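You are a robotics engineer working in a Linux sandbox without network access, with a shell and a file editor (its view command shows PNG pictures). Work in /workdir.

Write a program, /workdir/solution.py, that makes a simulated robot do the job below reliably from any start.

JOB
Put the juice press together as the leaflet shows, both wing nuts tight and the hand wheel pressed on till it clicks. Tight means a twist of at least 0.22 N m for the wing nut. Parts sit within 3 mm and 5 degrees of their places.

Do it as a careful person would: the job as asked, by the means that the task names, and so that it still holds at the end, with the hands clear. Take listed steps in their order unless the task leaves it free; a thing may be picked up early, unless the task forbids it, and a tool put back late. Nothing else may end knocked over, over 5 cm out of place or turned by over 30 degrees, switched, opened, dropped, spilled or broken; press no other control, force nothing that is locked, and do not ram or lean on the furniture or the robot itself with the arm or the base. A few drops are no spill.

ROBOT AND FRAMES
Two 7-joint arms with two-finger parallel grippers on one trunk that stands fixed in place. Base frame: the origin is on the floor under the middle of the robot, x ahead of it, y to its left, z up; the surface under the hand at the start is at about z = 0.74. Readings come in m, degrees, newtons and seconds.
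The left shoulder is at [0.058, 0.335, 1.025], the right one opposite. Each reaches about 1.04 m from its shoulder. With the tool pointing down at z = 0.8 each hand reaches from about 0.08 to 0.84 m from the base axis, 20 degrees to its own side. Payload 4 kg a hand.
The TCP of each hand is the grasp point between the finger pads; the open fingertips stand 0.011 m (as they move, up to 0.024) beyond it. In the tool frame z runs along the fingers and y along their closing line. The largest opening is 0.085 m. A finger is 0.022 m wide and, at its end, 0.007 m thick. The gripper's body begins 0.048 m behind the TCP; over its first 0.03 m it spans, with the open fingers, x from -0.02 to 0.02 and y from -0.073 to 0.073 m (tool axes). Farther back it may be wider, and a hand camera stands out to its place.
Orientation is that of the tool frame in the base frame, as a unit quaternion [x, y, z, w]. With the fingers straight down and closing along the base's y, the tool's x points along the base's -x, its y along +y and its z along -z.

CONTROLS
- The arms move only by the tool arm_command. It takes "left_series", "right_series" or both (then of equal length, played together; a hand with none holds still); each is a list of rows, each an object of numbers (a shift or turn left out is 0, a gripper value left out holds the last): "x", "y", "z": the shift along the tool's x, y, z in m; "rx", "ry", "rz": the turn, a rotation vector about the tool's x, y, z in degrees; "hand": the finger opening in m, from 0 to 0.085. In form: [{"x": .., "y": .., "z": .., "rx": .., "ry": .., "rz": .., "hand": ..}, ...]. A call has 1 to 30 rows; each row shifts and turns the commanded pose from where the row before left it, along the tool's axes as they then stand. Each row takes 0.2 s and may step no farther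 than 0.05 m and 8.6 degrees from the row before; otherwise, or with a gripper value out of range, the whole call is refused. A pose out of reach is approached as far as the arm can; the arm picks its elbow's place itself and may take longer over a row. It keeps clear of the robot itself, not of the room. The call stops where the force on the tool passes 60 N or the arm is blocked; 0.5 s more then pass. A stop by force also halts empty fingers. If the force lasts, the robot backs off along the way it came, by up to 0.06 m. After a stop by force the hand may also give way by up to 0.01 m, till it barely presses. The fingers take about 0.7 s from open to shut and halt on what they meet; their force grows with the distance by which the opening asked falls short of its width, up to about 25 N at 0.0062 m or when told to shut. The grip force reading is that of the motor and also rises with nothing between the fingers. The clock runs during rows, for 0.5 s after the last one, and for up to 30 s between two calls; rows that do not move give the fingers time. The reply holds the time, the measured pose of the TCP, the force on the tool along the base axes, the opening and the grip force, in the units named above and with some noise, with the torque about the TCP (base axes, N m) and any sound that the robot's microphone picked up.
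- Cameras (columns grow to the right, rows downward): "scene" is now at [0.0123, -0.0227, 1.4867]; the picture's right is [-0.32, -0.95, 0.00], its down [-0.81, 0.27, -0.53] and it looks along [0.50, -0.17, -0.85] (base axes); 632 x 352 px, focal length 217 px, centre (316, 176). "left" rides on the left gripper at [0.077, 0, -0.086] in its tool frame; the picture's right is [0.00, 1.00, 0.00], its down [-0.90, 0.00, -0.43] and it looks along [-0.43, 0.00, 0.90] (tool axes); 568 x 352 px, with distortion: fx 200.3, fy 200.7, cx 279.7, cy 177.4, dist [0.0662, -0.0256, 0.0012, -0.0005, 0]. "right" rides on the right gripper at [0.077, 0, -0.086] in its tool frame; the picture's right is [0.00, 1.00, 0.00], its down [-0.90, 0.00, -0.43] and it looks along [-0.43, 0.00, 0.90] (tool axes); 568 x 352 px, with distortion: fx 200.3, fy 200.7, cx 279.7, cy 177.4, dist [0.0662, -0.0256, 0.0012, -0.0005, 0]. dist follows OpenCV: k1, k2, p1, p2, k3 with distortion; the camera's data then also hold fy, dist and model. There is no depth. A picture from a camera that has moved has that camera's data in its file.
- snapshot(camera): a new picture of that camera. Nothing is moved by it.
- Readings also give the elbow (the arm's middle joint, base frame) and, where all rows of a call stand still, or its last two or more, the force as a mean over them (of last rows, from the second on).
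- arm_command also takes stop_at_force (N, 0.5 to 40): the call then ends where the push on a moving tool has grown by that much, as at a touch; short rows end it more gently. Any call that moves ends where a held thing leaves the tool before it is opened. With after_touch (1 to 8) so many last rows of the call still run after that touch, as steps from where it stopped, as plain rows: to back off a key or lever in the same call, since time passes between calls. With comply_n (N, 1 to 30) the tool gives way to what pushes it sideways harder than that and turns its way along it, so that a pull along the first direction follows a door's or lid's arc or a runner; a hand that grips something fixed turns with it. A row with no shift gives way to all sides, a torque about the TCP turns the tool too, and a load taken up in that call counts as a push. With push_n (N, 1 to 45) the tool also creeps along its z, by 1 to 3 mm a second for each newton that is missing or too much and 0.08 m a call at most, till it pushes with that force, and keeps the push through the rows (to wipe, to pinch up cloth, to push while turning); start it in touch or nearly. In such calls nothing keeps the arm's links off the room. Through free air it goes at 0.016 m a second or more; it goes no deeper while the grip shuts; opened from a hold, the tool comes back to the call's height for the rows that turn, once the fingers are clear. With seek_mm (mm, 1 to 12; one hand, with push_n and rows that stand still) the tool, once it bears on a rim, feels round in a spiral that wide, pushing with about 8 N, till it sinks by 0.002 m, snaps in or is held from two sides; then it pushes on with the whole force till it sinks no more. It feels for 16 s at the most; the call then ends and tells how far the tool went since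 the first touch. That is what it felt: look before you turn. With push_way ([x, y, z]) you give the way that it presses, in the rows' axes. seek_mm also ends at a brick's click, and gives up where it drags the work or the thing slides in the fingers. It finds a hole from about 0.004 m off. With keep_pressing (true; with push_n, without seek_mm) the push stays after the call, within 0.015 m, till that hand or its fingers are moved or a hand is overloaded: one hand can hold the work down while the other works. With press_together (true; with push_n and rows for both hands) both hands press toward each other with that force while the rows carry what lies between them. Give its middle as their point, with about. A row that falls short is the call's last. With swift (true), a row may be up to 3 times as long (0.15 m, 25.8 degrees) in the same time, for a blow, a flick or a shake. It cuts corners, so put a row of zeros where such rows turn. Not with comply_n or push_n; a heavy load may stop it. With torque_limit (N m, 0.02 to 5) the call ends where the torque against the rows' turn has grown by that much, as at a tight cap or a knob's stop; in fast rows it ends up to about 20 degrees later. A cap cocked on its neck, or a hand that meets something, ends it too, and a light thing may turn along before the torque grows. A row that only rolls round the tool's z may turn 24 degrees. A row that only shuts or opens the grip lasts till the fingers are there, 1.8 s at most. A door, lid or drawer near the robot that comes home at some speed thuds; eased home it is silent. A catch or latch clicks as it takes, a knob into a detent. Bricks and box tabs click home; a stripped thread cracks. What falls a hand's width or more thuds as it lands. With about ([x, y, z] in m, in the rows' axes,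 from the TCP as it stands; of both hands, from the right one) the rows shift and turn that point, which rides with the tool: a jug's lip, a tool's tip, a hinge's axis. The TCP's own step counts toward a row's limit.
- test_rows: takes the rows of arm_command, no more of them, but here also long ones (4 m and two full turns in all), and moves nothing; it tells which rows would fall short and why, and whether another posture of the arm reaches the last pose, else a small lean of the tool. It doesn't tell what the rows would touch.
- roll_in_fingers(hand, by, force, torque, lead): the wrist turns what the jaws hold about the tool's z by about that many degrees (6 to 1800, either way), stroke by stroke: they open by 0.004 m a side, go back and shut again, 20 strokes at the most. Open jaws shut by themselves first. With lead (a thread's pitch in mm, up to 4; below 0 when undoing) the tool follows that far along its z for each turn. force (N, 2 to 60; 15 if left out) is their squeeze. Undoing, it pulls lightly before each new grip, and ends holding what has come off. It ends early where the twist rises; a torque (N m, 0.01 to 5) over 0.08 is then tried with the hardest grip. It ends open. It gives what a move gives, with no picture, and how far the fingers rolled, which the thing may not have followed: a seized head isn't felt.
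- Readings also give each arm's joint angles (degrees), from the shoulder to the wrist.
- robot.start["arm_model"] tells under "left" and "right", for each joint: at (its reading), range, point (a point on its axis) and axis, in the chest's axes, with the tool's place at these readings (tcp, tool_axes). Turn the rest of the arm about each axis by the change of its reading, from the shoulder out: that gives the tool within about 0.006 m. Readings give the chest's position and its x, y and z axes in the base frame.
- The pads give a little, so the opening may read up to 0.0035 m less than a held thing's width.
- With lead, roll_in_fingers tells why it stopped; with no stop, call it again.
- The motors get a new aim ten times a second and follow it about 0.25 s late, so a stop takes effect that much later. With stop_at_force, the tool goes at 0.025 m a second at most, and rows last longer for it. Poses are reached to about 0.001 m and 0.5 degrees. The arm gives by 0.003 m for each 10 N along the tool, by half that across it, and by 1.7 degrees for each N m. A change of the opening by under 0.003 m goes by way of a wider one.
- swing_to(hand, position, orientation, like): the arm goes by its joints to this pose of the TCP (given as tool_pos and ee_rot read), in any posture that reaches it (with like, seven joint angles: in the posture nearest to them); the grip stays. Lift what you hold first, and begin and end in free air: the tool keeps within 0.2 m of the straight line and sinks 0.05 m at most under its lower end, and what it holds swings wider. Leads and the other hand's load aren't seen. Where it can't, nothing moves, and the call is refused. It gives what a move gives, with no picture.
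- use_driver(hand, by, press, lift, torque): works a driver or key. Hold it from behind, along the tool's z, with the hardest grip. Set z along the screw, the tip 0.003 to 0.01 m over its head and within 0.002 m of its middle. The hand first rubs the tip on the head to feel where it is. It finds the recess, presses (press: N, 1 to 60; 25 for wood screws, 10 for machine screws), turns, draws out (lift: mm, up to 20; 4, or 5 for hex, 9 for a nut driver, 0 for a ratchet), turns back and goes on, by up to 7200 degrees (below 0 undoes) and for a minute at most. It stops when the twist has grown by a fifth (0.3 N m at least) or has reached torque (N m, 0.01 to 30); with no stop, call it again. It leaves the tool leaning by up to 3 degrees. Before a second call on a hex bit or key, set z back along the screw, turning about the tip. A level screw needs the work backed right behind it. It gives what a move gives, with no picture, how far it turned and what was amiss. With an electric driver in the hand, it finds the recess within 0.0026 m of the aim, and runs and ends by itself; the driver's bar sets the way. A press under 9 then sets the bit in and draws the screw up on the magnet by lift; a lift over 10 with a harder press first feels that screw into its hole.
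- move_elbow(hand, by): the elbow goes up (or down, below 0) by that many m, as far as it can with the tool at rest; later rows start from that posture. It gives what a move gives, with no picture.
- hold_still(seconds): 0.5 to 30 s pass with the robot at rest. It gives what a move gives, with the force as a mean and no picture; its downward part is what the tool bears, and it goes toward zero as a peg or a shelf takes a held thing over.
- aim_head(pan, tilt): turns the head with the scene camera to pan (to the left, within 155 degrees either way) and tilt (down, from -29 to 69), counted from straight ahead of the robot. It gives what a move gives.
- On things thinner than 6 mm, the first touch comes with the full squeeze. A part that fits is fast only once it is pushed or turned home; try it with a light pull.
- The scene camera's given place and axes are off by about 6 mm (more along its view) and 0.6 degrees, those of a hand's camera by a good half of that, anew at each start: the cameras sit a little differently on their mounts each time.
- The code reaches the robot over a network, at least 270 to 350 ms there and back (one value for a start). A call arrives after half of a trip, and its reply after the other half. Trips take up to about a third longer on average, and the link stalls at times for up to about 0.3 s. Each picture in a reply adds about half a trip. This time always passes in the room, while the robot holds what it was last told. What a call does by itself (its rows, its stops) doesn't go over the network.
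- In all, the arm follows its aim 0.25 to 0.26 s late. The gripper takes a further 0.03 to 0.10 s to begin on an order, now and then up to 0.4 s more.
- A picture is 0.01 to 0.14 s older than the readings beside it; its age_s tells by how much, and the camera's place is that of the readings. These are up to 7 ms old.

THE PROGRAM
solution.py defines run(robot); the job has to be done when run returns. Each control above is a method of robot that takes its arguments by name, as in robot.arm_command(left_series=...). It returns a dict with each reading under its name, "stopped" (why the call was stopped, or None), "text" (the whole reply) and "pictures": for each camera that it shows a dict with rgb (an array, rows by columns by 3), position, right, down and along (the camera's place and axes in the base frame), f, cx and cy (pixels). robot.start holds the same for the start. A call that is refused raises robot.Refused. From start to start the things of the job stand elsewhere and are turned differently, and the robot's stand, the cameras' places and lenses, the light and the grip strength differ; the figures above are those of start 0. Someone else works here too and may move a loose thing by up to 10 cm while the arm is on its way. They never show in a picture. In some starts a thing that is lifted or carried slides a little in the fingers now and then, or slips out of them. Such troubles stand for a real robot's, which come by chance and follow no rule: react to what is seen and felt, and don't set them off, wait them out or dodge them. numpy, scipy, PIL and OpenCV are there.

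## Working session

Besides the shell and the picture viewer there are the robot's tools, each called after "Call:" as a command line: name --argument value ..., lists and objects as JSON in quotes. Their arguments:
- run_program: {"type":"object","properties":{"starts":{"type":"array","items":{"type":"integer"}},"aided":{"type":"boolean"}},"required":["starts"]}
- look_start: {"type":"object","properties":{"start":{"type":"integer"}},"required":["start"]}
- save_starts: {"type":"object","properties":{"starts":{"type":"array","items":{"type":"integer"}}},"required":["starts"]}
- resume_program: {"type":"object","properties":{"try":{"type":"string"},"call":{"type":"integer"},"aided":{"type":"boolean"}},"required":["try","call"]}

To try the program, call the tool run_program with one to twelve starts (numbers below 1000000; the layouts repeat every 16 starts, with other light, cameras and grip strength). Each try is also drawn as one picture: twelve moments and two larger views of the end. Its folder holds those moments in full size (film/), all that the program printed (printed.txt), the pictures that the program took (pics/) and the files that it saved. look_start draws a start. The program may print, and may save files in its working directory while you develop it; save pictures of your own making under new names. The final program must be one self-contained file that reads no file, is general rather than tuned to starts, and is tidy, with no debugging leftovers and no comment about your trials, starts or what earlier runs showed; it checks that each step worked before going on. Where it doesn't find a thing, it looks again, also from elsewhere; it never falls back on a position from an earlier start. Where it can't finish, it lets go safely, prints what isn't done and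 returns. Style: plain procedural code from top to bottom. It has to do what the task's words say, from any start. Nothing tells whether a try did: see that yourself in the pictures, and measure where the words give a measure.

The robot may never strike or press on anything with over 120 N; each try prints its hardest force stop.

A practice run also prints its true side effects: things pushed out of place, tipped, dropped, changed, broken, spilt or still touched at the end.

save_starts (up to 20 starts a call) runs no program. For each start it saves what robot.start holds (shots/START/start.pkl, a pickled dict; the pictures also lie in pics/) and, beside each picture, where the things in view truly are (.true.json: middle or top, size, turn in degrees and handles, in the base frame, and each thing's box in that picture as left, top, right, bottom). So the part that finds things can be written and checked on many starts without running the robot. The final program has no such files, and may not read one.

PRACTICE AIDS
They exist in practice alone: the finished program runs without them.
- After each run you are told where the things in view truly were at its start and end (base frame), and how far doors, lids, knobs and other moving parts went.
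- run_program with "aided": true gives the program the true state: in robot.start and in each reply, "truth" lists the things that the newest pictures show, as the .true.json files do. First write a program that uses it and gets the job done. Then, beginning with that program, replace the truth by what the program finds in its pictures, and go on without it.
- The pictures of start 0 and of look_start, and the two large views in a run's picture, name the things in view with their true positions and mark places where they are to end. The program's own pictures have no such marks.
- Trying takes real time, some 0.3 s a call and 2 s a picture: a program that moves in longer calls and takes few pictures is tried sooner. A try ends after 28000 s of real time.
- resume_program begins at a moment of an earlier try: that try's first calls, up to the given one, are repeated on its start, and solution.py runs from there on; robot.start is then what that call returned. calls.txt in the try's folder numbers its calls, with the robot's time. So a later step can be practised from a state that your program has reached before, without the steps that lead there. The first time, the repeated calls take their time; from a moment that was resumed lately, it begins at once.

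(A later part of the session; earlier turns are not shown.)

```bash
cd /workdir; cat src/40_plan.py src/50_look.py
```

```text
# ---------------------------------------------------------------- planning

def grip_of(span, opening, pinch, deep, step=15, yaw=0, off=(0, 0)):
    """A way to hold a thing. The fingers, opened this far, close on a span at the pinch height, this far off the
    thing's middle, and reach deep below it. They close at the yaw to the thing's y, or whole steps further round."""
    return Record(span=span, opening=opening, pinch=pinch, deep=deep, step=step, yaw=yaw, off=off)


GRIPS = {
    'drain plate': [grip_of(0.0216, 0.042, 0.019, 0.010)],
    'strainer': [grip_of(0.014, 0.032, 0.028, 0.006)],
    'stave': [grip_of(0.010, 0.022, 0.087, 0.012, 180), grip_of(0.024, 0.031, 0.091, 0.010, 180, yaw=90)],
    'hoop': [grip_of(0.022, 0.038, 0.009, 0.007, off=(0, y)) for y in (-0.0625, 0.0625)],
    'press head': [grip_of(0.026, 0.045, 0.078, 0.010, 180)],
    'wing nut': [grip_of(0.0185, 0.032, 0.006, 0.0045, 180)] + [
        grip_of(0.004, 0.016, 0.012, 0.007, 180, off=(x, 0)) for x in (-0.0235, 0.0235)],
    'hand wheel': [grip_of(0.0516, 0.066, 0.018, 0.009, 60)],
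}
FALLEN_GRIPS = dict(GRIPS, **{
    'strainer': [grip_of(0.030, 0.046, 0.017, 0.009)],
    'stave': [grip_of(span, span + 0.011, pinch, 0.009, 180, yaw) for span, yaw in ((0.010, 0), (0.024, 90))
              for pinch in (0.085, 0.07, 0.05)],
    'wing nut': [grip_of(0.0185, 0.032, 0.006, 0.006, 180), grip_of(0.040, 0.054, 0.014, 0.009, 180, yaw=90)],
    'hand wheel': [grip_of(0.0503, 0.066, 0.02, 0.009)],
})
LEANS = (0, -8, 8, -16, 16, -24, 24, -32, 32)
TRUNK = np.array([0, 0, 1, 0, 0, 0, 0.15, 2.0])
CRUISE = 0.845


def fingertip(opening):
    """How far the fingertips stand beyond the TCP."""
    return np.sqrt(0.057 ** 2 - (opening / 2 - 0.005) ** 2) - 0.0325


def lowest_finger(opening, lean):
    """The height of the fingertips' lowest corner over the TCP."""
    return -direction(abs(lean)) @ [fingertip(opening), 0.011]


def hand_balls(opening):
    """Balls (x, y, z, radius) in the tool's frame that cover the hand."""
    tip, half = fingertip(opening), opening / 2
    finger = [(x, half + 0.0035, tip - back, 0.0035) for x in (-0.0075, 0, 0.0075) for back in (0.0035, 0.018, 0.033)]
    finger += [(0, half + 0.016, tip - 0.051, 0.014)] + [(0, 0.043 + 0.12 * opening, z, 0.02) for z in (-0.06, -0.08)]
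    side = finger + [(-0.047, 0.008, -0.095, 0.017), (0.05, 0.02, -0.165, 0.036)]
    body = [(0, 0, z, 0.042) for z in np.arange(-0.09, -0.32, -0.036)] + [(0.082, 0, -0.097, 0.03), (-0.042, 0, -0.13, 0.022)]
    return np.vstack([side, np.multiply(side, [1, -1, 1, 1]), body])


def load_balls(kind, place, pose):
    """Points all over a thing, in the frame of the tool that holds it."""
    return np.insert((hull_of(kind, place) - pose[:3]) @ axes(pose), 3, 0, 1)


def others_than(thing):
    return [other for other in now.things if other is not thing]


def obstacles(without=None):
    return np.vstack([pillars(others_than(without)), TRUNK])


def spread(poses, balls, rows):
    """Level gap between each ball at each pose and each pillar, and the height of the balls' middles."""
    poses = np.atleast_2d(poses)
    middles = poses[:, None, :3] + np.einsum('nij,bj->nbi', axes(poses), balls[:, :3])
    return beside(middles, rows), middles[..., 2]


def clearance(poses, balls, rows):
    """The least room that the balls have at each pose. Fingertips and loads may be down on the table."""
    level, height = spread(poses, balls, rows)
    over = height[..., None] - rows[:, 7]
    room = (np.hypot(np.maximum(level, 0), np.maximum(over, 0)) + np.minimum(np.maximum(level, over), 0)).min(-1)
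    return (np.where(balls[:, 3] > 0.01, np.minimum(room, height - TABLE), room) - balls[:, 3]).min(-1)


def raised(poses, balls, rows, margin, floor=TABLE):
    """The poses, lifted where needed so that the balls keep a margin over the pillars and the floor."""
    level, height = spread(poses, balls, rows)
    tops = np.maximum(np.where(level < balls[:, 3, None] + margin, rows[:, 7], 0).max(-1), floor)
    lift = np.maximum((tops + balls[:, 3] + margin - height).max(-1), 0)
    return poses + np.outer(lift, [0, 0, 1, 0, 0]).reshape(np.shape(poses))


def route(hand, start, goal, balls, rows):
    """A path that rises, crosses over the obstacles and sinks, all within reach; None if there is none."""
    detours = [(0, 0)] + [size * direction(angle) for size in (0.06, 0.14) for angle in range(0, 360, 45)]
    least = min(0, spare_reach(hand, start)[0]) - 0.002
    for floor in (CRUISE, TABLE):
        for detour in detours:
            via = (start + goal) / 2 + [*detour, 0, 0, 0]
            path = raised(np.vstack([start, line(start, via), line(via, goal)]), balls, rows, 0.018, floor)
            need = raised(path * [1, 1, 0, 1, 1], balls, rows, 0.018, floor)[:, 2]
            need = np.maximum(need, np.maximum(np.r_[need[1:], 0], np.r_[0, need[:-1]]))
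            need = np.minimum(np.maximum.accumulate(need), np.maximum.accumulate(need[::-1])[::-1])
            path[:, 2] = np.maximum(path[:, 2], need)
            corners = np.vstack([start, path, goal])
            path = np.vstack([line(*pair, 0.045) for pair in zip(corners, corners[1:])])
            if spare_reach(hand, path).min() > least:
                return path
    return None


def holds(hand, place, grip, lean, step):
    """The poses in which a hand holds a thing at this place."""
    poses = np.zeros((360 // step, 5))
    poses[:, 3], poses[:, 4] = place[2] + grip.yaw + np.arange(0, 360, step), lean
    upright, sideways = direction(abs(lean))
    past_pinch = (grip.deep - 0.011 * sideways) / upright
    pinched = place[[0, 1, 3]] + grip.pinch * UP + axes(poses * [1, 1, 1, 1, 0]) @ [*grip.off, 0]
    poses[:, :3] = pinched - axes(poses)[..., 2] * (fingertip(grip.span) - past_pinch)
    return unwound(hand, poses)


def awkwardness(hand, poses, grip, rows):
    """What each pose costs in room, reach and turn of the wrist; infinite where it can't be had."""
    spare = np.minimum(spare_reach(hand, poses), spare_reach(hand, poses + [0, 0, 0.05, 0, 0]))
    room = np.full(len(poses), -1.0)
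    if spare.max() > 0:
        room[spare > 0] = clearance(poses[spare > 0], hand_balls(grip.opening), rows)
    roll = poses[:, 3] - bearing(shoulder_to_wrist(hand, poses)) - 180
    cost = 4 * ramp(room, 0.012, 0) ** 2 + 2 * ramp(spare, 0.04, 0) ** 2 + (roll / 180) ** 2 + (poses[:, 4] / 20) ** 2
    cost += sum(3 * (abs(poses - failed) < [0.01, 0.01, 0.01, 20, 6]).all(1) for failed in now.failed)
    return np.where(room > 0.001, cost, np.inf)


def easiest(hand, place, grip, lean, step, rows):
    """The two easiest holds, with their costs."""
    poses = holds(hand, place, grip, lean, step)
    costs = awkwardness(hand, poses, grip, rows)
    return [(costs[index], poses[index]) for index in costs.argsort()[:2] if costs[index] < np.inf]


def direct(things, target):
    """The easiest way to take one of these like things straight to the target, or None.
    A nut that is to be screwed on has to be held by its boss, with the tool along its axis."""
    kind = things[0].kind
    screwed = kind == 'wing nut' and target[3] > TABLE
    any_yaw = kind in ('wing nut', 'hand wheel')
    around = [obstacles(thing) for thing in things]
    ways = []
    for hand, grip, lean in product(HANDS, GRIPS[kind][:1 if screwed else None], (0,) if screwed else LEANS):
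        puts = easiest(hand, target, grip, lean, 15 if any_yaw else grip.step, around[0])
        for thing, rows in zip(things, around) if puts else ():
            for (pick_cost, pick), (put_cost, put) in product(easiest(hand, thing.place, grip, lean, grip.step, rows), puts):
                ways.append(Record(cost=pick_cost + put_cost + grip.yaw / 90, thing=thing, hand=hand, grip=grip,
                                   pick=pick, put=put, lean=lean, target=target, rows=rows))
    for way in sorted(ways, key=lambda way: way.cost)[:40]:
        way.load = load_balls(kind, way.thing.place, way.pick)
        if route(way.hand, way.pick, way.put, np.vstack([hand_balls(way.grip.opening), way.load]), way.rows) is not None:
            return way
    return None


def slot_places():
    return [standing(placed(slot, now.rack.place), now.rack.place[2], TABLE + 0.012) for slot in SLOTS]


def free_points(rows, near):
    """Points of the table with room round them; the nearest first."""
    points = [point for point in ground((0.5, -0.1), (0.25, 0.65), 0.05, TABLE).reshape(-1, 3)
              if cv2.pointPolygonTest(now.table, tuple(point[:2]), True) > 0.09 and beside(point, rows).min() > 0.06]
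    return sorted(points, key=lambda point: np.linalg.norm(point[:2] - near[:2]))


def resting_places(thing):
    """Free places where a thing can be set down on its way; the nearest first."""
    if thing.kind == 'stave':
        return [place for place in sorted(slot_places(), key=lambda place: np.linalg.norm(place[:2] - thing.place[:2]))
                if all(np.linalg.norm(other.place[:2] - place[:2]) > 0.015 for other in now.things if other.kind == 'stave')]
    rows = obstacles(thing)
    places = [standing(point, thing.place[2], TABLE) for point in free_points(rows, thing.place)]
    return [place for place in places if beside(hull_of(thing.kind, place), rows).min() > 0.03]


def resting_pose(way, start):
    """The easiest pose that puts the held thing on a free part of the table, or None."""
    balls = np.vstack([hand_balls(way.grip.opening), way.load])
    poses = np.array([[*point, yaw, way.lean] for point in free_points(way.rows, start)[:40] for yaw in range(0, 360, 30)])
    if not len(poses):
        return None
    poses[:, :2] -= (axes(poses) @ way.load[:, :3].mean(0))[:, :2]
    poses[:, 2] -= min((way.load[:, :3] @ axes(poses[0])[2]).min(), lowest_finger(way.grip.span, way.lean) - 0.002)
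    poses = unwound(way.hand, poses)
    costs = awkwardness(way.hand, poses, way.grip, way.rows) + 4 * np.linalg.norm(poses[:, :2] - start[:2], axis=1)
    for index in costs.argsort()[:min(12, np.isfinite(costs).sum())]:
        if (clearance(poses[index], way.load, way.rows)[0] > 0.02
                and route(way.hand, start, poses[index], balls, way.rows) is not None):
            return poses[index]
    return None


def fallen_holds(thing, grip, rows):
    """Poses that hold a fallen thing with the fingertips off the floor, each with the turn that would set it upright."""
    frame, middle = attitude(thing.place), middle_of(thing.kind, thing.place)
    for end, spin in product((1, -1) if thing.kind == 'stave' else (1,), range(0, 360, grip.step)):
        closing, axis = frame[:, :2] @ direction(spin + grip.yaw + 90), end * frame[:, 2]
        if abs(closing[2]) < (0.5 if grip.step == 180 else 0.135):
            yaw = bearing(closing) - 90
            pinched = middle + axis * (grip.pinch - top_of(thing.kind) / 2) + frame[:, :2] @ placed(grip.off, (0, 0, spin))
            poses = np.array([[*pinched, yaw, lean] for lean in range(-60, 40, 15)])
            poses[:, :3] -= axes(poses)[..., 2] * (fingertip(grip.span) - grip.deep)
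            fingers = np.vstack([balls[balls[:, 3] < 0.01] for balls in (hand_balls(grip.span), hand_balls(grip.opening))])
            floor = np.vstack([rows[rows[:, 7] < pinched[2] - 0.003], TRUNK])
            yield raised(poses, fingers, floor, 0.0025), np.degrees(np.arctan2(axis[:2] @ direction(yaw), axis[2]))


def righting(thing):
    """The easiest way to set a fallen thing on the table, turned upright as far as a hand can do that at once."""
    rows, ways = obstacles(thing), []
    for hand, grip in product(HANDS, FALLEN_GRIPS[thing.kind]):
        for poses, tip in fallen_holds(thing, grip, rows):
            turn = np.clip(tip, -105, 105) if thing.kind != 'stave' else tip
            poses = unwound(hand, poses)
            costs = awkwardness(hand, poses, grip, rows) + ((poses[:, 4] + turn) / 20) ** 2 + 40 * abs(grip.pinch - 0.07)
            ways += [Record(cost=cost, thing=thing, hand=hand, grip=grip, pick=pose, lean=pose[4] + turn, target=None, rows=rows)
                     for cost, pose in zip(costs, poses) if cost < np.inf and -100 < pose[4] + turn < 65]
    for way in sorted(ways, key=lambda way: way.cost)[:25]:
        way.load = load_balls(thing.kind, thing.place, way.pick)
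        if resting_pose(way, way.pick) is not None:
            return way
    return None


def plan(things, target):
    """The easiest next move towards the target: straight there, or else to a place from where it is easier."""
    if tip_of(things[0].place):
        return righting(things[0])
    best = direct(things, target)
    bar = best.cost - 1.5 if best else np.inf
    for thing in things if bar > 1.5 else ():
        for place in resting_places(thing)[:25]:
            first = direct([thing], place)
            if first and first.cost < bar:
                stand, thing.place = thing.place, place
                onward = direct([thing], target)
                thing.place = stand
                if onward and onward.cost < bar:
                    best, bar = first, max(first.cost, onward.cost) - 0.5
    return best or righting(things[0])


# ---------------------------------------------------------------- going about and looking

SURVEY = {'right': [(0.36, -0.45), (0.58, -0.42), (0.56, -0.14), (0.36, -0.14)],
          'left': [(0.36, 0.42), (0.58, 0.36), (0.56, 0.1), (0.36, 0.1)]}
WHOLE_TABLE = (0.58, -0.1), (0.42, 0.8)
SURE = {'hoop': 0.35, 'press head': 0.3, 'drain plate': 0.25, 'hand wheel': 0.4, 'wing nut': 0.25, 'strainer': 0.55}


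def lifted(pose, height):
    return pose + [0, 0, height, 0, 0]


def travel(hand, pose, opening, way):
    balls = np.vstack([hand_balls(way.grip.opening), way.load] if way else [hand_balls(opening), hand_balls(width(hand))])
    path = route(hand, pose_of(hand), unwound(hand, pose), balls, obstacles(way and way.thing))
    arrived = path is not None and follow(hand, path, opening)
    if way and not holding(way):
        raise Lost
    return arrived


def go(hand, pose, opening, way=None):
    """Take a hand over everything to a pose, with the other one out of the way; tells whether it got there.
    With a way, it carries its thing. An arm that has wound itself up is set right by its joints."""
    if now.out not in (None, hand) and not go(now.out, PARK[now.out], OPEN):
        raise Trouble(f'the {now.out} hand does not get out of the way')
    now.out = hand
    if (way or abs(now.reply[hand + '_joint angles'][0]) < 115) and travel(hand, pose, opening, way):
        return True
    if not travel(hand, PARK[hand], opening, way):
        shift(hand, max(1.15 - pose_of(hand)[2], 0) * UP)
    if pose_of(hand)[2] > 1.05:
        swing(hand, PARK[hand])
    return travel(hand, pose, opening, way)


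def view(hand, point, roll, lean, height):
    """A picture of a point, from as near to the wanted pose as the hand can reach."""
    outward = bearing(point[:2] - SHOULDER[hand][:2])
    pose = np.array([0, 0, height, outward + 180 + roll, lean])
    camera, sight = axes(pose) @ CAMERA_PLACE, axes(pose) @ [-0.28, 0, 0.96]
    pose[:2] = (point - camera - sight * (point[2] - height - camera[2]) / sight[2])[:2]
    poses = unwound(hand, pose - np.outer(np.arange(0, 0.5, 0.01), [*direction(outward), 0, 0, 0]))
    poses = raised(poses, hand_balls(OPEN), obstacles(), 0.03)
    within = poses[(spare_reach(hand, poses) > 0.008) & (poses[:, 0] > 0.2)]
    if len(within):
        go(hand, within[0], OPEN)
    return look(hand)


def survey():
    """Pictures of the whole table from high up."""
    pictures = []
    for hand in HANDS:
        for x, y in SURVEY[hand]:
            go(hand, np.array([x, y, 1.13, 180, -22]), OPEN)
            pictures.append(look(hand))
    return pictures


def add_thing(kind, place):
    now.things.append(Record(kind=kind, place=place, fitted=False))
    return now.things[-1]


def find_fixture(kind, pictures):
    found = spots(kind, pictures, now.things, *WHOLE_TABLE, TABLE)
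    if not found or found[0][0] < 0.4:
        pictures += survey()
        found = spots(kind, pictures, now.things, *WHOLE_TABLE, TABLE)
    if not found or found[0][0] < 0.3:
        raise Trouble(f'the {kind} is not to be seen')
    return add_thing(kind, found[0][1])


def take_stock():
    """Find the fixed things, set the cameras right by them, and find the loose parts."""
    for hand in HANDS:
        swing(hand, PARK[hand])
    pictures = survey()
    now.table = find_table(pictures)
    now.base = find_fixture('base', pictures)
    find_fixture('leaflet', pictures)
    now.rack = find_fixture('rack', pictures)
    base, rack = (np.r_[thing.place[:2], TABLE + 0.05] for thing in (now.base, now.rack))
    for point, roll, lean in ((rack, -70, 0), (rack, 0, -20), (rack, 80, 0), (base, 140, 0), (base, 70, 0), (base, 0, -25),
                              (base, -70, 0), (base, -140, 0)):
        pictures.append(view('left', point, roll, lean, 1.0))
    for point, roll, lean in ((base, -140, 0), (base, -70, -20), (base, 0, 0), (base, 70, -20), (base, 140, 0), (rack, 70, 0),
                              (rack, 0, -25)):
        pictures.append(view('right', point, roll, lean, 1.0))
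    calibrate(pictures, [(now.base, SHAPES['base']), (now.rack, SHAPES['full rack'])])
    if agreement(pictures, SHAPES['base'], now.base.place) < 0.6:
        raise Trouble('the base is not seen clearly enough')
    for place in slot_places():
        add_thing('stave', place)
    for kind in ('hoop', 'press head', 'drain plate', 'hand wheel', 'wing nut', 'wing nut', 'strainer'):
        score, place = find(kind, pictures, now.things, *WHOLE_TABLE)
        if score < SURE[kind]:
            score, place = find(kind, survey(), now.things, *WHOLE_TABLE)
        if score < SURE[kind]:
            raise Trouble(f'the {kind} is not to be seen')
        add_thing(kind, place)


def still_there(hand, thing):
    """Look at a part from close by and correct its place."""
    score, place = find(thing.kind, [look(hand)], others_than(thing), thing.place[:2], 0.012)
    if score < SURE[thing.kind] or np.linalg.norm(place[:2] - thing.place[:2]) > 0.02:
        return False
    thing.place = place
    return True


def look_for(thing, point, likely):
    """Find a part again, however it lies: round this point first, then on the whole table, and last from all sides."""
    kind, others = thing.kind, others_than(thing)
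    best, surveyed = (0, None), False
    for _ in range(5):
        hand = 'left' if point[1] > 0.02 else 'right'
        pictures = [view(hand, point, roll, 18, 0.91) for roll in (-135, -45, 45, 135)]
        score, place = find_fallen(kind, pictures, others, point[:2], 0.25, likely)
        close = score > 0.3 and np.linalg.norm((middle_of(kind, place) - point)[:2]) < 0.05
        if close and score > best[0]:
            best = score, place
        if close or score < 0.3:
            if surveyed or best[0] > 0.5:
                break
            score, place = find_fallen(kind, pictures + survey(), others, *WHOLE_TABLE, likely)
            surveyed = True
            if place is None:
                break
        point = middle_of(kind, place)
    if best[1] is None:
        raise Trouble(f'the {kind} is not to be seen')
    thing.place = best[1] if tip_of(best[1]) > 3 else standing(best[1], *best[1][2:4])
```

```bash
cd /workdir; cat src/60_work.py; for f in mk.sh hook_log.py hook_main.py drop.py e4.py known.py d6.py d5.py; do echo "#### $f"; cat dev/$f; done
```

```text
# ---------------------------------------------------------------- picking up and setting down

DEPTH = {'drain plate': 0.014, 'strainer': 0.016, 'stave': 0.014, 'hoop': 0.013, 'press head': 0.031, 'wing nut': 0.003,
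         'hand wheel': 0.011}
PITCH = 0.00125


def where(hand, point):
    """Where a point is that rides with the tool."""
    position, frame = measured(hand)
    return position + frame @ point


def centre(hand, point, goal, tolerance):
    """Bring a point of the tool to the goal, which the arm hits only roughly each time; False if it touches."""
    for _ in range(4):
        error = goal - where(hand, point)
        if np.linalg.norm(error[:2]) < tolerance and abs(error[2]) < 0.002:
            break
        if shift(hand, error, stop_at_force=5):
            return False
    return True


def lower(hand, point, goal, depth, beyond, tolerance, force):
    """Centre a point of the tool this far over the goal, then let it down till it is beyond it or touches.
    Tells how far above the goal it ends."""
    if centre(hand, point, goal + depth * UP, tolerance):
        error = goal - where(hand, point)
        shift(hand, error * [0.5, 0.5, 1] - beyond * UP, stop_at_force=force)
    return where(hand, point)[2] - goal[2]


def holding(way):
    return abs(width(way.hand) - way.grip.span + 0.0005) < 0.0033


def overlap(way, pose):
    """How far the fingertips reach below the top of the thing that they hold in this pose."""
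    return (way.load[:, :3] @ axes(pose)[2]).max() - lowest_finger(way.grip.span, pose[4])


def let_go(way):
    """Open the fingers and draw them off the thing."""
    set_fingers(way.hand, max(way.grip.opening, width(way.hand) + 0.007))
    shift(way.hand, (overlap(way, pose_of(way.hand)) + 0.012) * UP)


def slide_out(way, margin):
    """Draw a thing sideways from under what hangs over it."""
    steps = (np.arange(0, 0.07, 0.003)[:, None, None] * direction(np.arange(0, 360, 15))).reshape(-1, 2)
    poses = lifted(way.pick, 0.004) + np.pad(steps, ((0, 0), (0, 3)))
    rows = way.rows[beside(way.pick[:2], way.rows).argsort()[:30]]
    free = np.minimum(clearance(poses, way.load, rows) - margin, clearance(poses, hand_balls(way.grip.span), rows)) > 0
    if free.argmax():
        shift(way.hand, 0.0015 * UP)
        shift(way.hand, np.r_[steps[free.argmax()], 0], stop_at_force=12)


def reach_down(way, depth):
    """Bring the fingers from above to the pick; tells whether nothing was in their way."""
    hand = way.hand
    if (not follow(hand, line(pose_of(hand), lifted(way.pick, depth)), stop_at_force=5)
            or lower(hand, np.zeros(3), way.pick[:3], depth, 0, 0.001, 4) > 0.004):
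        shift(hand, 0.03 * UP)
        now.failed.append(way.pick)
        return False
    if now.reply['stopped']:
        shift(hand, 0.001 * UP)
    return True


def pick_up(way):
    """Grip a thing and lift it a little; tells whether the hand has it."""
    hand, thing, grip = way.hand, way.thing, way.grip
    depth = overlap(way, way.pick) + 0.006
    upright_on_table = thing.place[3] == TABLE and not tip_of(thing.place)
    check = upright_on_table and thing.kind != 'stave' and way.target is not None
    opening = OPEN if check else grip.opening
    if not go(hand, raised(lifted(way.pick, 0.06 if check else depth), hand_balls(opening), way.rows, 0.012), opening):
        now.failed.append(way.pick)
        return False
    if check:
        if not still_there(hand, thing):
            return False
        way.pick = min(holds(hand, thing.place, grip, way.pick[4], grip.step), key=lambda pose: abs(pose[3] - way.pick[3]))
        set_fingers(hand, grip.opening)
    if not reach_down(way, depth):
        return False
    set_fingers(hand, 0)
    position, frame = measured(hand)
    way.point = (thing.place[[0, 1, 3]] - position) @ frame
    way.point[1] = -grip.off[1]
    if not holding(way):
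        now.failed.append(way.pick)
        let_go(way)
        return False
    if hull_of(thing.kind, thing.place)[:, 2].min() < TABLE + 0.004:
        slide_out(way, 0.004 if upright_on_table else 0)
    shift(hand, 0.02 * UP)
    if not holding(way):
        raise Lost
    return True


def carry_over(way, pose, height):
    """Carry the thing to at least this height over a pose; tells whether it got there."""
    return go(way.hand, raised(lifted(pose, height), np.vstack([hand_balls(way.grip.span), way.load]), way.rows, 0.012), 0, way)


def put_aside(way):
    """Set what the hand holds on a free part of the table and let go; tells about where it then is."""
    hand = way.hand
    way.grip = Record(**dict(vars(way.grip), span=width(hand), opening=min(max(way.grip.opening, width(hand) + 0.01), OPEN)))
    pose = resting_pose(way, pose_of(hand))
    if pose is not None and carry_over(way, pose, 0.025):
        lower(hand, np.zeros(3), pose[:3], 0.02, 0.012, 0.003, 3)
    else:
        shift(hand, -0.3 * UP, stop_at_force=3)
    point = where(hand, way.load[:, :3].mean(0))
    let_go(way)
    return point


def drag_clear(thing):
    """Put the shut fingers on a thing that no grip fits and draw it into the open; tells about where it then is."""
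    rows, points = obstacles(thing), hull_of(thing.kind, thing.place)
    steps = np.insert(0.04 * direction(np.arange(0, 360, 15)), 2, 0, 1)
    step = max(steps, key=lambda step: sum(np.sort(beside(points + share * step, rows).min(1))[:20].sum() for share in (0.3, 1)))
    middle = middle_of(thing.kind, thing.place)
    top = points[np.linalg.norm((points - middle)[:, :2], axis=1).argsort()[:12], 2].max()
    grip, ways = grip_of(0, 0, 0, 0), []
    for hand in HANDS:
        poses = unwound(hand, [[*middle[:2], top + fingertip(0), yaw, 0] for yaw in range(0, 360, 15)])
        costs = awkwardness(hand, poses, grip, rows) + awkwardness(hand, poses + [*step, 0, 0], grip, rows)
        ways.append(Record(cost=costs.min(), hand=hand, pick=poses[costs.argmin()]))
    way = min(ways, key=lambda way: way.cost)
    if way.cost == np.inf or not go(way.hand, raised(lifted(way.pick, 0.02), hand_balls(0), rows, 0.012), 0):
        raise Trouble(f'no hand can get at the {thing.kind}')
    lower(way.hand, np.zeros(3), way.pick[:3], 0.01, 0.012, 0.002, 3)
    play(way.hand, [dict(zip(ROW, step @ measured(way.hand)[1] / 8))] * 8, push_n=4)
    shift(way.hand, 0.03 * UP)
    return middle + step


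# ---------------------------------------------------------------- fitting the parts

def set_down(way, force):
    """Carry the thing over its target and let it down till it bears; tells how far above the target that is."""
    depth = DEPTH[way.thing.kind] + 0.006
    if not carry_over(way, way.put, depth + 0.012):
        raise Lost
    gap = lower(way.hand, way.point, way.target[[0, 1, 3]], depth, 0.006, 0.0007, force)
    if not holding(way):
        raise Lost
    return gap


def feel_in(way, force, seek):
    """Feel round for the way in; tells how far above the target the thing then is."""
    play(way.hand, [{'x': 0}] * 3, push_n=force, seek_mm=seek)
    return where(way.hand, way.point)[2] - way.target[3]


def seat(way, seek):
    if set_down(way, 10) > 0.003:
        if feel_in(way, 8, seek) > 0.008:
            return False
        shift(way.hand, (way.target[[0, 1, 3]] - where(way.hand, way.point)) * [0.7, 0.7, 0], stop_at_force=6)
    return True


def fast(hand):
    """Try with a light pull whether the held thing is fixed."""
    before = measured(hand)[0][2]
    return bool(shift(hand, 0.01 * UP, stop_at_force=4)) and measured(hand)[0][2] < before + 0.004


def press_on(way, seek):
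    """Push the hand wheel onto the spindle till it clicks, and try it with a light pull."""
    set_down(way, 10)
    if 'snap' not in now.reply['text']:
        feel_in(way, 25, seek)
    return fast(way.hand)


def tighten(hand):
    """Turn on in small steps: the fingers slide round the boss till they meet the wings, then the twist rises."""
    for _ in range(10):
        play(hand, [{'rz': 3.5}] * 2)
        if now.reply[hand + '_wrist_torque'][2] > 0.6:
            return True
    return False


def screw_on(way, seek):
    """Start a wing nut on its stud and run it down, half a turn to a grip, till it is tight."""
    hand = way.hand
    last_yaw = bearing(way.put[:2] - SHOULDER[hand][:2]) + 90
    way.put[3] = last_yaw + 240
    if set_down(way, 4) > 0.0015 and seek > 3:
        feel_in(way, 6, 3)
    for _ in range(4):
        play(hand, [{'rz': 15}] * 4, push_n=4, torque_limit=0.2)
    if not fast(hand):
        return False
    pose = np.r_[way.target[:2], pose_of(hand)[2] + 0.002, 0, 0]
    for _ in range(22):
        pose[3] = pose_of(hand)[3] + 180
        play(hand, [{'hand': 0.052}] + [{'rz': -22.5}] * 8)
        follow(hand, [pose])
        set_fingers(hand, 0)
        count = round((pose[3] - last_yaw) / 18)
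        pose[2] -= PITCH * count / 20
        if play(hand, [{'rz': 18, 'z': PITCH / 20}] * count, torque_limit=0.15) and tighten(hand):
            return True
    raise Trouble('the wing nut does not get tight')


def move_part(way, finish):
    """Take a thing along a way; None if it ends at the way's target, else the point round which to look for it."""
    try:
        if not pick_up(way):
            return middle_of(way.thing.kind, way.thing.place)
        if way.target is not None and any(finish(way, seek) for seek in (3, 6)):
            let_go(way)
            return None
    except Lost:
        pass
    try:
        if width(way.hand) > 0.002:
            return put_aside(way)
    except Lost:
        pass
    return np.r_[pose_of(way.hand)[:2], TABLE + 0.02]


def fit_part(kind, x, y, yaw, height, finish=seat):
    """Take a loose part of this kind to a place given in the base's frame."""
    target = standing(placed((x, y), now.base.place), now.base.place[2] + yaw, TABLE + height)
    loose = [thing for thing in now.things if thing.kind == kind and not thing.fitted]
    now.failed = []
    for _ in range(9):
        way = plan(loose, target)
        thing = way.thing if way else loose[0]
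        loose = [thing]
        point = move_part(way, finish if way.target is target else seat) if way else drag_clear(thing)
        if point is not None:
            look_for(thing, point, [thing.place, target, *(resting_places(thing) if kind == 'stave' else ())])
            continue
        thing.place, thing.fitted = way.target.copy(), way.target is target
        if kind == 'wing nut':
            thing.place[2] = pose_of(way.hand)[3]
        if thing.fitted:
            return
    raise Trouble(f'the {kind} could not be brought to its place')


def withdraw():
    """Let down and release what the hand may still hold, and take the hand away."""
    hand = now.out
    if hand and now.reply[hand + '_finger_force'] > 10 and width(hand) > 0.002:
        shift(hand, -0.3 * UP, stop_at_force=3)
        set_fingers(hand, min(width(hand) + 0.012, OPEN))
    if hand:
        go(hand, PARK[hand], OPEN)


def run(robot):
    now.robot, now.reply, now.things, now.out, now.failed = robot, robot.start, [], None, []
    now.aim, now.doubt = {}, {}
    now.mount = {hand: np.zeros(8) for hand in HANDS}
    now.grey = {hand: np.full(3, 160.0) for hand in HANDS}
    steps = [('drain plate', 0, 0, 0, 0.028), ('strainer', -SOCKET, 0, 0, 0.022),
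             *(('stave', *POCKET * direction(angle), angle + 90, 0.028)
               for angle in (-90, 90, -60, -120, -30, -150, 0, 180, 30, 150, 60, 120)),
             ('hoop', 0, 0, 0, 0.115), ('press head', 0, 0, 90, 0.100),
             *(('wing nut', 0, side, 0, 0.192, screw_on) for side in (-POST, POST)),
             ('hand wheel', 0, 0, 0, 0.205, press_on)]
    try:
        take_stock()
        while steps:
            fit_part(*steps[0])
            del steps[0]
        print('The press is put together.')
    except (Trouble, robot.Refused) as trouble:
        print(f'Stopped: {trouble}. Not fitted:', ', '.join(step[0] for step in steps))
    withdraw()
#### mk.sh
#!/bin/bash
cd /workdir; cat src/*.py dev/hook_log.py dev/hook_main.py "$@" > solution.py; python -c "import ast;ast.parse(open('solution.py').read())"
#### hook_log.py

# ======== dev logging
np.set_printoptions(precision=4,suppress=True,linewidth=190)
import pickle, time as _time
_print=print
def log(*a):
    with open('log.txt','a') as f: _print(*a,file=f)
def print(*a):
    log(*a)
    if not str(a[0]).startswith('=='): _print(*a)
class _Spy:
    def __init__(s,r): s.r=r; s.start=r.start; s.Refused=r.Refused; s.n=0; s.truth={}; s.shots=[]
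    def __getattr__(s,name):
        def call(**kw):
            s.count=s.__dict__.get('count',0)+1
            if s.count>globals().get('CAP',850): raise SystemError('call cap')
            r=getattr(s.r,name)(**kw); s.n+=1
            if name=='snapshot':
                s.last_truth=r.get('truth',[]); log(f'  [{s.n}] pic',kw['camera'])
                if globals().get('TRUTH_HOOK'): TRUTH_HOOK(s.last_truth)
                return r
            if name=='test_rows': return r
            h=kw.get('hand') or ('left' if 'left_series' in kw else 'right' if 'right_series' in kw else now.out or 'right')
            known=('the left tool went','the right tool went','stopped in row','time','left_','right_','chest','head pan','left joints','right joints')
            extra=[l[:150] for l in r['text'].split('\n') if not l.startswith(known)]
            R=Rotation.from_quat(r[h+'_ee_rot']).as_matrix(); p=np.array(r[h+'_tool_pos'])*1000
            y=(bearing(R[:,1])-90)%360; l=np.degrees(np.arctan2(-R[2,0],-R[2,2])); sd=np.degrees(np.arcsin(R[2,1]))
            import sys
            who=[]; f=sys._getframe(1)
            while f and len(who)<2:
                if f.f_code.co_name not in ('play','follow','shift'): who.append(f.f_code.co_name)
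                f=f.f_back
            opts={k:v for k,v in kw.items() if not k.endswith('series') and k not in('hand','position','orientation','like')}
            log(f"  [{s.n}] t{r['time']:.1f} {who[1][:9]}>{who[0][:9]} {h[0]} {p[0]:.1f} {p[1]:.1f} {p[2]:.1f} y{y:.1f} l{l:.1f} s{sd:.1f} F{r[h+'_wrist_force']} T{r[h+'_wrist_torque']} w{r[h+'_gripper_width']*1000:.1f} q{np.round(r[h+'_joint angles']).astype(int).tolist()}".replace(', ',','),opts or '',(r['stopped'] or '').split('; the commanded')[0].replace('the force on the tool changed by as much as was asked','TOUCH').replace('stopped in row','row').replace(' (left hand)','').replace(' (right hand)','')[:200],extra or '')
            return r
        return call
#### hook_main.py

import traceback
def _wrap(name,show):
    f=globals()[name]
    def g(*a,**k):
        r=f(*a,**k); log('   #',name,show(r,*a)); return r
    globals()[name]=g
_wrap('plan',lambda w,*a: w and f'{w.thing.kind} {w.hand} cost {w.cost:.2f} span {w.grip.span} from {w.thing.place} to {w.target} pick {w.pick} put {w.put}')
_wrap('find',lambda r,*a:(a[0],round(float(r[0]),2),r[1]))
_wrap('lower',lambda r,h,p,g,*a:f'gap {r*1000:.1f} off {np.round((where(h,p)-g)[:2]*1000,1)}')
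_wrap('feel_in',lambda r,w,*a:f'gap {r*1000:.1f} off {np.round((where(w.hand,w.point)[:2]-w.target[:2])*1000,1)}')
_wrap('calibrate',lambda r,*a:(now.mount,now.base.place,now.rack.place))
def _save():
    pickle.dump({k:v for k,v in vars(now).items() if k not in('robot','reply')},open(f'state_{now.robot.n}.pkl','wb'))
_fit=fit_part
def fit_part(*a,**k):
    _save(); print(f'== [{now.robot.n}] t{now.reply["time"]:.0f}',a[0],np.round(a[1:4],3)); return _fit(*a,**k)
_run=run
def run(robot):
    try: _run(_Spy(robot))
    except Exception: print(traceback.format_exc()[-500:])
#### drop.py

_drop=[None]
_fl=follow
def follow(hand,path,opening=None,**o):
    if _drop[0] is None or opening!=0: return _fl(hand,path,opening,**o)
    f=_drop[0]; _drop[0]=None
    path=np.array(path); k=int(f*(len(path)-1))
    position,frame=now.aim[hand]; rows=[]
    for pose,nf in zip(path[:k+4],axes(path[:k+4])):
        st=np.r_[frame.T@(pose[:3]-position),Rotation.from_matrix(frame.T@nf).as_rotvec(degrees=True)]
        st=st/max(1,np.linalg.norm(st[:3])/.0495,np.linalg.norm(st[3:])/8.5)
        rows.append(dict(zip(ROW,st))); position,frame=pose[:3],nf
    rows[k]['hand']=min(width(hand)+0.008,0.085)
    if len(rows)>30: play(hand,rows[:-8]); rows=rows[-8:]
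    play(hand,rows); set_fingers(hand,0)
    log('   # dropped at row',k,'of',len(path),path[k])
    return False
#### e4.py

CAP=520
_pu=pick_up
def pick_up(way):
    global _way
    _way=way; return _pu(way)
def drop(*a):
    _drop[0]=rng.random()
    try: fit_part(*a)
    except Lost as e:
        h=_way.hand; p=pose_of(h); ps=[]; T=[]
        shift(h,0.03*UP)
        for roll,lean in ((-130,0),(-65,-15),(0,-25),(0,10),(65,-15),(130,0)):
            ps.append(view(h,np.r_[p[:2],TABLE+0.02],roll,lean,1.0)); T.append(now.robot.last_truth)
        for q in ps: q.rgb=q.rgb.astype(np.float16)
        pickle.dump(dict(pics=ps,truth=T,hand=h,pose=p,index=[t is _way.thing for t in now.things].index(True),now={k:v for k,v in vars(now).items() if k not in('robot','reply')}),open(f'drop_{now.robot.n}.pkl','wb'))
        _way.thing.fitted=True; _way.thing.place=np.array([2,2,0,0.])
    except Trouble as e: print('TROUBLE',e); _way.thing.fitted=True; set_fingers(_way.hand,_way.grip.opening); shift(_way.hand,0.05*UP)
def fit_(*a):
    try: fit_part(*a)
    except Trouble as e: print('TROUBLE',e); _way.thing.fitted=True; set_fingers(_way.hand,_way.grip.opening); shift(_way.hand,0.05*UP)
def _run(robot):
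    global rng
    k=known(robot); rng=np.random.default_rng(k+100)
    (drop if k in(0,13) else fit_)('drain plate',0,0,0,0.028)
    drop('strainer', -SOCKET, 0, 0, 0.022)
    plan_={0:'ddfdfdfd',2:'fdfdffdfdd',11:'fffdffdfdfdd',13:'dfdfdfdd'}[k]
    for what,angle in zip(plan_,(-90, 90, -60, -120, -30, -150, 0, 180, 30, 150, 60, 120)):
        (drop if what=='d' else fit_)('stave', *POCKET * direction(angle), angle + 90, 0.028)
    drop('hoop', 0, 0, 0, 0.115)
    drop('hand wheel', 0, 0, 0, 0.205, press_on)
    drop('wing nut', 0, -POST, 0, 0.192, screw_on)
    drop('wing nut', 0, POST, 0, 0.192, screw_on)
    drop('press head', 0, 0, 90, 0.100)
#### known.py
# writes dev/known_stub.py : known(robot) restores the state after take_stock for a layout seen before
import glob,pickle,base64,zlib,re,os
S={}
for f in sorted(glob.glob('/workdir/runs/*/state_51.pkl')):
    s=int(re.search(r'start(\d+)',f)[1])%16; S[s]=open(f,'rb').read()
print(sorted(S))
open('/workdir/dev/known_stub.py','w').write(f'''
def known(robot):
    import base64,zlib
    S={{k:pickle.loads(v) for k,v in pickle.loads(zlib.decompress(base64.b64decode({base64.b64encode(zlib.compress(pickle.dumps(S))).decode()!r}))).items()}}
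    T=robot.start['truth']; T=T.get('things',T) if isinstance(T,dict) else T
    c=np.array([t['centre'][:2] for t in T if t['name']=='drain plate'][0])
    k=min(S,key=lambda k:min(np.linalg.norm(t.place[:2]-c) for t in S[k]['things'] if t.kind=='drain plate'))
    vars(now).update(S[k]); now.robot,now.reply,now.out=robot,robot.start,None; now.aim,now.doubt={{}},{{}}
    for hand in HANDS: swing(hand,PARK[hand])
    return k
''')
#### d6.py
exec(open('/workdir/dev/d4.py').read())
Fd=pickle.load(open('/tmp/fallen.pkl','rb'))
for i,p in Fd.items():
    if p is None: continue
    d=D[i]; th=use(d); now.things=[t for t in now.things if t.place[0]<1.5]; now.failed=[]
    th.place=p if tip_of(p)>3 else standing(p,*p[2:4]); t0=time.time()
    if not tip_of(th.place): continue
    w=righting(th)
    print(i,th.kind,'tip %.0f'%tip_of(p),'NONE' if w is None else f'{w.hand} cost {w.cost:.1f} span {w.grip.span} pinch {w.grip.pinch} pick {w.pick} put {resting_pose(w,w.pick)} room {clearance(w.pick,hand_balls(w.grip.opening),w.rows)} low {w.pick[2]+lowest_finger(w.grip.span,w.pick[4])-TABLE:.4f} ov {overlap(w,w.pick):.3f}','%.1fs'%(time.time()-t0))
#### d5.py
exec(open('/workdir/dev/d4.py').read())
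from multiprocessing import Pool
cv2.setNumThreads(1)
TR={1:(0.465,-0.003,0.757,180),2:(0.562,-0.165,0.745,90),3:(0.622,-0.052,0.802,4),4:(0.364,-0.334,0.76,74),5:(0.598,-0.244,0.745,90),6:(0.503,-0.247,0.832,44),11:(0.474,0.021,0.754,76),13:(0.805,-0.136,0.745,90),14:(0.58,-0.074,0.757,90),16:(0.512,-0.055,0.745,90),22:(0.437,0.031,0.754,76),23:(0.403,-0.005,0.752,90),25:(0.564,0.155,0.745,90),24:(0.443,-0.182,0.786,82),26:(0.496,-0.012,0.745,90),27:(0.502,0.13,0.764,90),28:(0.473,-0.146,0.842,47),0:(0.469,-0.262,0.783,0),9:(0.582,-0.484,0.798,0),10:(0.438,0.092,0.755,0),17:(0.528,-0.488,0.749,0),21:(0.65,-0.453,0.798,0),31:(0.519,-0.412,0.798,0)}
KN={24:(0.443,-0.182,0.04,85),2:(0.562,-0.165,0,-17),4:(0.364,-0.334,0,-75),5:(0.598,-0.244,0,76),14:(0.58,-0.074,0,64),16:(0.512,-0.055,0,106),13:(0.805,-0.136,0,68),23:(0.403,-0.005,0,-21),25:(0.564,0.155,0,83),26:(0.496,-0.012,0,-31),17:(0.528,-0.488),19:(0.6333,-0.3837),6:(0.503,-0.247),28:(0.473,-0.146),11:(0.474,0.021),22:(0.437,0.031)}
def one(i):
    d=D[i]; th=use(d); known=[t for t in now.things if t is not th and t.place[0]<1.5]
    for j,tr in KN.items():
        if j<i and D[j]['file'].split('/')[1]==d['file'].split('/')[1]:
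            k=D[j]['now']['things'][D[j]['index']].kind
            if k=='stave':
                for dd in (-0.035,-0.018,0,0.018,0.035): known.append(Record(kind='hand wheel',place=standing(np.array(tr[:2])+dd*direction(tr[3]),0,0.735+tr[2])))
            else: known.append(Record(kind=k,place=standing(tr,0,0.74)))
    likely=[th.place]
    t0=time.time(); s,p=find_fallen(th.kind,d['pics'],known,d['pose'][:2],0.25,likely); t=time.time()-t0
    if p is None: return f'{i} {th.kind} none',None,None
    m=middle_of(th.kind,p); shape=SHAPES.get('fallen '+th.kind,SHAPES[th.kind]); near=showing(d['pics'],m)
    txt=f'{i} {th.kind} score {s:.2f} (a{agreement(near,shape,p):.2f} c{colouring(near,shape,p):.2f} s{support(th.kind,p,known):.2f}) mid {m} tip {tip_of(p):.1f} low {(hull_of(th.kind,p)[:,2].min()-TABLE)*1000:.1f} t{t:.1f}'
    if i in TR: txt+=f' err {((m-TR[i][:3])*1000).round(1)} true tip {TR[i][3]}'
    big=th.kind in('hoop','press head','drain plate','stave')
    return txt,label(draw((near or d['pics'])[0],shape,p,r=55 if big else 25,s=2.2 if big else 4.84,pt=m),i),p
if True:
    ids=[int(a) for a in sys.argv[1:]] or range(len(D))
    import __main__; __main__.one=one; one.__module__='__main__'
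    with Pool(2) as P: R=P.map(one,ids,1)
    for r in R: print(r[0])
    pickle.dump({i:r[2] for i,r in zip(ids,R)},open('/tmp/fallen.pkl','wb'))
    tile([r[1] for r in R if r[1] is not None],8)
```

```bash
cd /workdir; cat dev/d4.py dev/c1.py dev/b3.py dev/lab.py dev/ed.py dev/lg.sh dev/resume.py; ls /tmp/fallen.pkl; ls runs
```

```text
__name__='x'
exec(open('/workdir/dev/d1.py').read())
D=drops()
def use(d):
    for k,v in d['now'].items(): setattr(now,k,v)
    for t in now.things:
        if len(t.place)==4: t.place=np.r_[t.place,0,0]
    return now.things[d['index']]
def draw(p,shape,place,r=50,s=2.6,pt=None):
    pt=middle_of('stave',place) if pt is None else pt
    (u,v),ok=project(p,np.array(pt))
    im=cv2.resize(cv2.getRectSubPix(show(p.rgb),(2*r,2*r),(float(u),float(v))),None,fx=s,fy=s,interpolation=cv2.INTER_CUBIC)
    if shape is not None:
        _,px,n=silhouette(p,shape,place)
        for q,m in zip(px,n):
            a=(q-[u,v]+r)*s; cv2.line(im,tuple(a.astype(int)),tuple((a+m*3).astype(int)),(0,255,0),1)
    return im
exec(open('/workdir/dev/lab.py').read())
W=pickle.load(open('dev/world.pkl','rb'))
for s in ([int(a) for a in sys.argv[1:]] or STARTS):
    t0=time.time(); now.things=list(W[s]); K=lambda k:[t for t in now.things if t.kind==k and not getattr(t,'done',0)]
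    base,rack=K('base')[0],K('rack')[0]
    now.things+=[Record(kind='stave',place=np.r_[placed(xy,rack.place),rack.place[2],0.752]) for xy in SLOTS]
    now.rack=rack; now.table=np.array([[0.24,-0.75],[0.95,-0.75],[0.95,0.35],[0.24,0.35]],np.float32)
    at=lambda x,y,yaw,z: np.r_[placed((x,y),base.place),base.place[2]+yaw,z]
    steps=[('drain plate',at(0,0,0,0.768)),('strainer',at(-SOCKET,0,0,0.762))]
    steps+=[('stave',at(*POCKET*direction(a),a+90,0.768)) for a in (-90,90,-60,-120,-30,-150,0,180,30,150,60,120)]
    steps+=[('hoop',at(0,0,0,0.858)),('press head',at(0,0,90,0.840)),('wing nut',at(0,-POST,0,0.930)),('wing nut',at(0,POST,0,0.930)),('hand wheel',at(0,0,0,0.945))]
    o=f'{s:2d} '
    for k,tg in steps:
      for i in range(3):
        p=plan(K(k),tg)
        if p is None: o+=f'[{k[-5:]} NONE] '; t=K(k)[0]; t.place=tg; t.done=1; break
        else:
            t=p.thing; room=min(clearance(q,hand_balls(p.grip.opening),p.rows)[0] for q in(p.pick,p.put))
            o+=f"{k[-5:] if k!='stave' else ''}{p.hand[0].upper()}{'e' if p.grip.yaw else ''}{p.pick[4]:.0f}/{room*1000:.0f} "
        t.place=p.target
        if p.target is tg: t.done=1; break
        o+=f'RELAY{"w" if p.grip.off[0] else ""}{p.cost:.1f}> '
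    print(o,round(time.time()-t0),flush=True)
exec(open('/workdir/dev/lab.py').read())
cal=pickle.load(open('dev/calib.pkl','rb')); res={}
def staves_in(rack): return [Record(kind='stave',place=np.r_[placed(xy,rack),rack[2],0.752]) for xy in SLOTS]
for s in ([int(a) for a in sys.argv[1:]] or STARTS):
    reset(); t0=time.time(); P=[p for p in pics(s) if p.position[2]>1.05]; T=truth(s); line_=f'{s:2d} '; now.table=find_table(P[:8]); known=[]
    for k in ('base','leaflet','rack'):
        sc,pl=spots(k,P[:8],known,(0.58,-0.1),(0.42,0.8),TABLE)[0]; known.append(Record(kind=k,place=pl))
    line_+=f'L{known[1].place[:3].round(2)} '
    now.mount,known[0].place,known[2].place=cal[s]
    for name,tn in (('hoop','basket hoop'),('press head','press head'),('drain plate','drain plate'),('hand wheel',0),('wing nut',0),('wing nut',0),('strainer','juice strainer')):
        sc,pl=find(name,P,known); known.append(Record(kind=name,place=pl))
        sc2,pl2=find(name,P,known)
        e=f"e{1000*np.linalg.norm(pl[:2]-T[tn][0]['centre'][:2]):.1f}" if tn else ''
        if name=='press head': e+=f" {wrap(pl[2]-T[tn][0]['yaw'],180):.1f}"
        line_+=f"{name[-5:]} {sc:.2f}/{sc2:.2f} {e} | "
    res[s]=known; print(line_,round(time.time()-t0),flush=True)
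if len(sys.argv)==1: pickle.dump(res,open('dev/world.pkl','wb'))
import glob,re,json,sys,pickle,os,time
os.chdir('/workdir')
exec(''.join(open(f).read() for f in sorted(glob.glob('/workdir/src/*.py'))))
np.set_printoptions(precision=4,suppress=True,linewidth=190)
def reset():
    now.mount={h:np.zeros(8) for h in HANDS}; now.grey={h:np.full(3,150.) for h in HANDS}
reset()
def loadpic(f,opening=0.085):
    d=json.load(open(f[:-4]+'.json')); d['rgb']=cv2.imread(f)[:,:,::-1].copy()
    p=prepared('left' if 'left' in os.path.basename(f) else 'right',d,opening); p.file=f; return p
def pics(s):
    return [loadpic(f) for f in sorted(glob.glob(f'data/{s}/pics/*.png')) if '000_' not in f and 'scene' not in f]
STARTS=[0]+list(range(2,16))
def truth(s):
    T={}
    for f in glob.glob(f'shots/{s%16}/pics/*.true.json'):
        for t in json.load(open(f))['things']:
            T.setdefault(t['name'],[])
            if not any(np.linalg.norm(np.array(t['centre'])-u['centre'])<0.01 for u in T[t['name']]): T[t['name']].append(t)
    return T
def show(i): return (np.clip(i*150,0,255)).astype(np.uint8)[...,::-1].copy()
def tile(ims,cols,out='pics/a.png'):
    h=max(i.shape[0] for i in ims);w=max(i.shape[1] for i in ims)
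    ims=[cv2.copyMakeBorder(i,0,h-i.shape[0]+2,0,w-i.shape[1]+2,0) for i in ims]
    while len(ims)%cols: ims.append(ims[0]*0)
    cv2.imwrite(out,np.vstack([np.hstack(ims[i:i+cols]) for i in range(0,len(ims),cols)]))
def label(i,t): cv2.putText(i,str(t),(4,14),0,0.5,(0,255,255),1); return i
def sub(f,a,b,n=1):
    s=open(f).read(); assert s.count(a)>=1,(f,a); assert n==0 or s.count(a)==n,(f,a,s.count(a)); open(f,'w').write(s.replace(a,b))
def between(f,a,b,new):
    s=open(f).read(); i=s.index(a); j=s.index(b,i) if b else len(s); open(f,'w').write(s[:i]+new+s[j:])
H,S,P,F,L,K,W=['/workdir/src/'+n+'.py' for n in '10_head 15_shapes 20_pictures 30_find 40_plan 50_look 60_work'.split()]
#!/bin/bash
# lg.sh run from to width
awk -v a=$2 -v b=${3:-99999} '{ if (match($0,/\[[0-9]+\]/) && RSTART<6) n=substr($0,RSTART+1,RLENGTH-2)+0; if (n>=a && n<=b) print }' runs/$1/log.txt | grep -v '^ *File\|^    [a-z~(_]\|^     ' | sed "s/ q\[[^]]*\]//; s/'stop_at_force'/sf/; s/'torque_limit'/tl/; s/the torque grew by the amount asked/TORQ/; s/it sank and bears again, or is held from two sides/SANK/; s/  */ /g" | { if [ -z "$T" ]; then sed 's/ T\[[^]]*\]//'; else cat; fi; } | cut -c1-${4:-200}
# usage: python dev/resume.py run call 'python statements'  -> writes dev/stub.py
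import sys,base64,zlib,os
run,call,body=sys.argv[1:4]
data=base64.b64encode(zlib.compress(open(f'/workdir/runs/{run}/state_{call}.pkl','rb').read())).decode()
open('/workdir/dev/stub.py','w').write(f'''
def _run(robot):
    import base64,zlib
    vars(now).update(pickle.loads(zlib.decompress(base64.b64decode({data!r}))))
    robot.n={call}
    now.robot,now.reply=robot,robot.start
    now.aim={{h:now.aim.get(h) or measured(h) for h in HANDS}}; now.doubt={{h:.5 for h in HANDS}}
'''+''.join('    '+l+'\n' for l in body.split('\n')))
/tmp/fallen.pkl
002_start5
003_start5
004_start1
005_start1
006_start1
007_start1
008_start1
009_start0
009_start2
009_start3
010_start10
010_start11
010_start12
010_start13
010_start14
010_start15
010_start4
010_start5
010_start6
010_start7
010_start8
010_start9
011_start0
011_start11
011_start13
011_start2
012_start0
013_start0
014_start0
015_start11
015_start13
015_start2
015_start5
016_start0
016_start11
016_start13
016_start27
016_start29
016_start43
016_start45
016_start5
017_start0
017_start11
017_start13
017_start2
```

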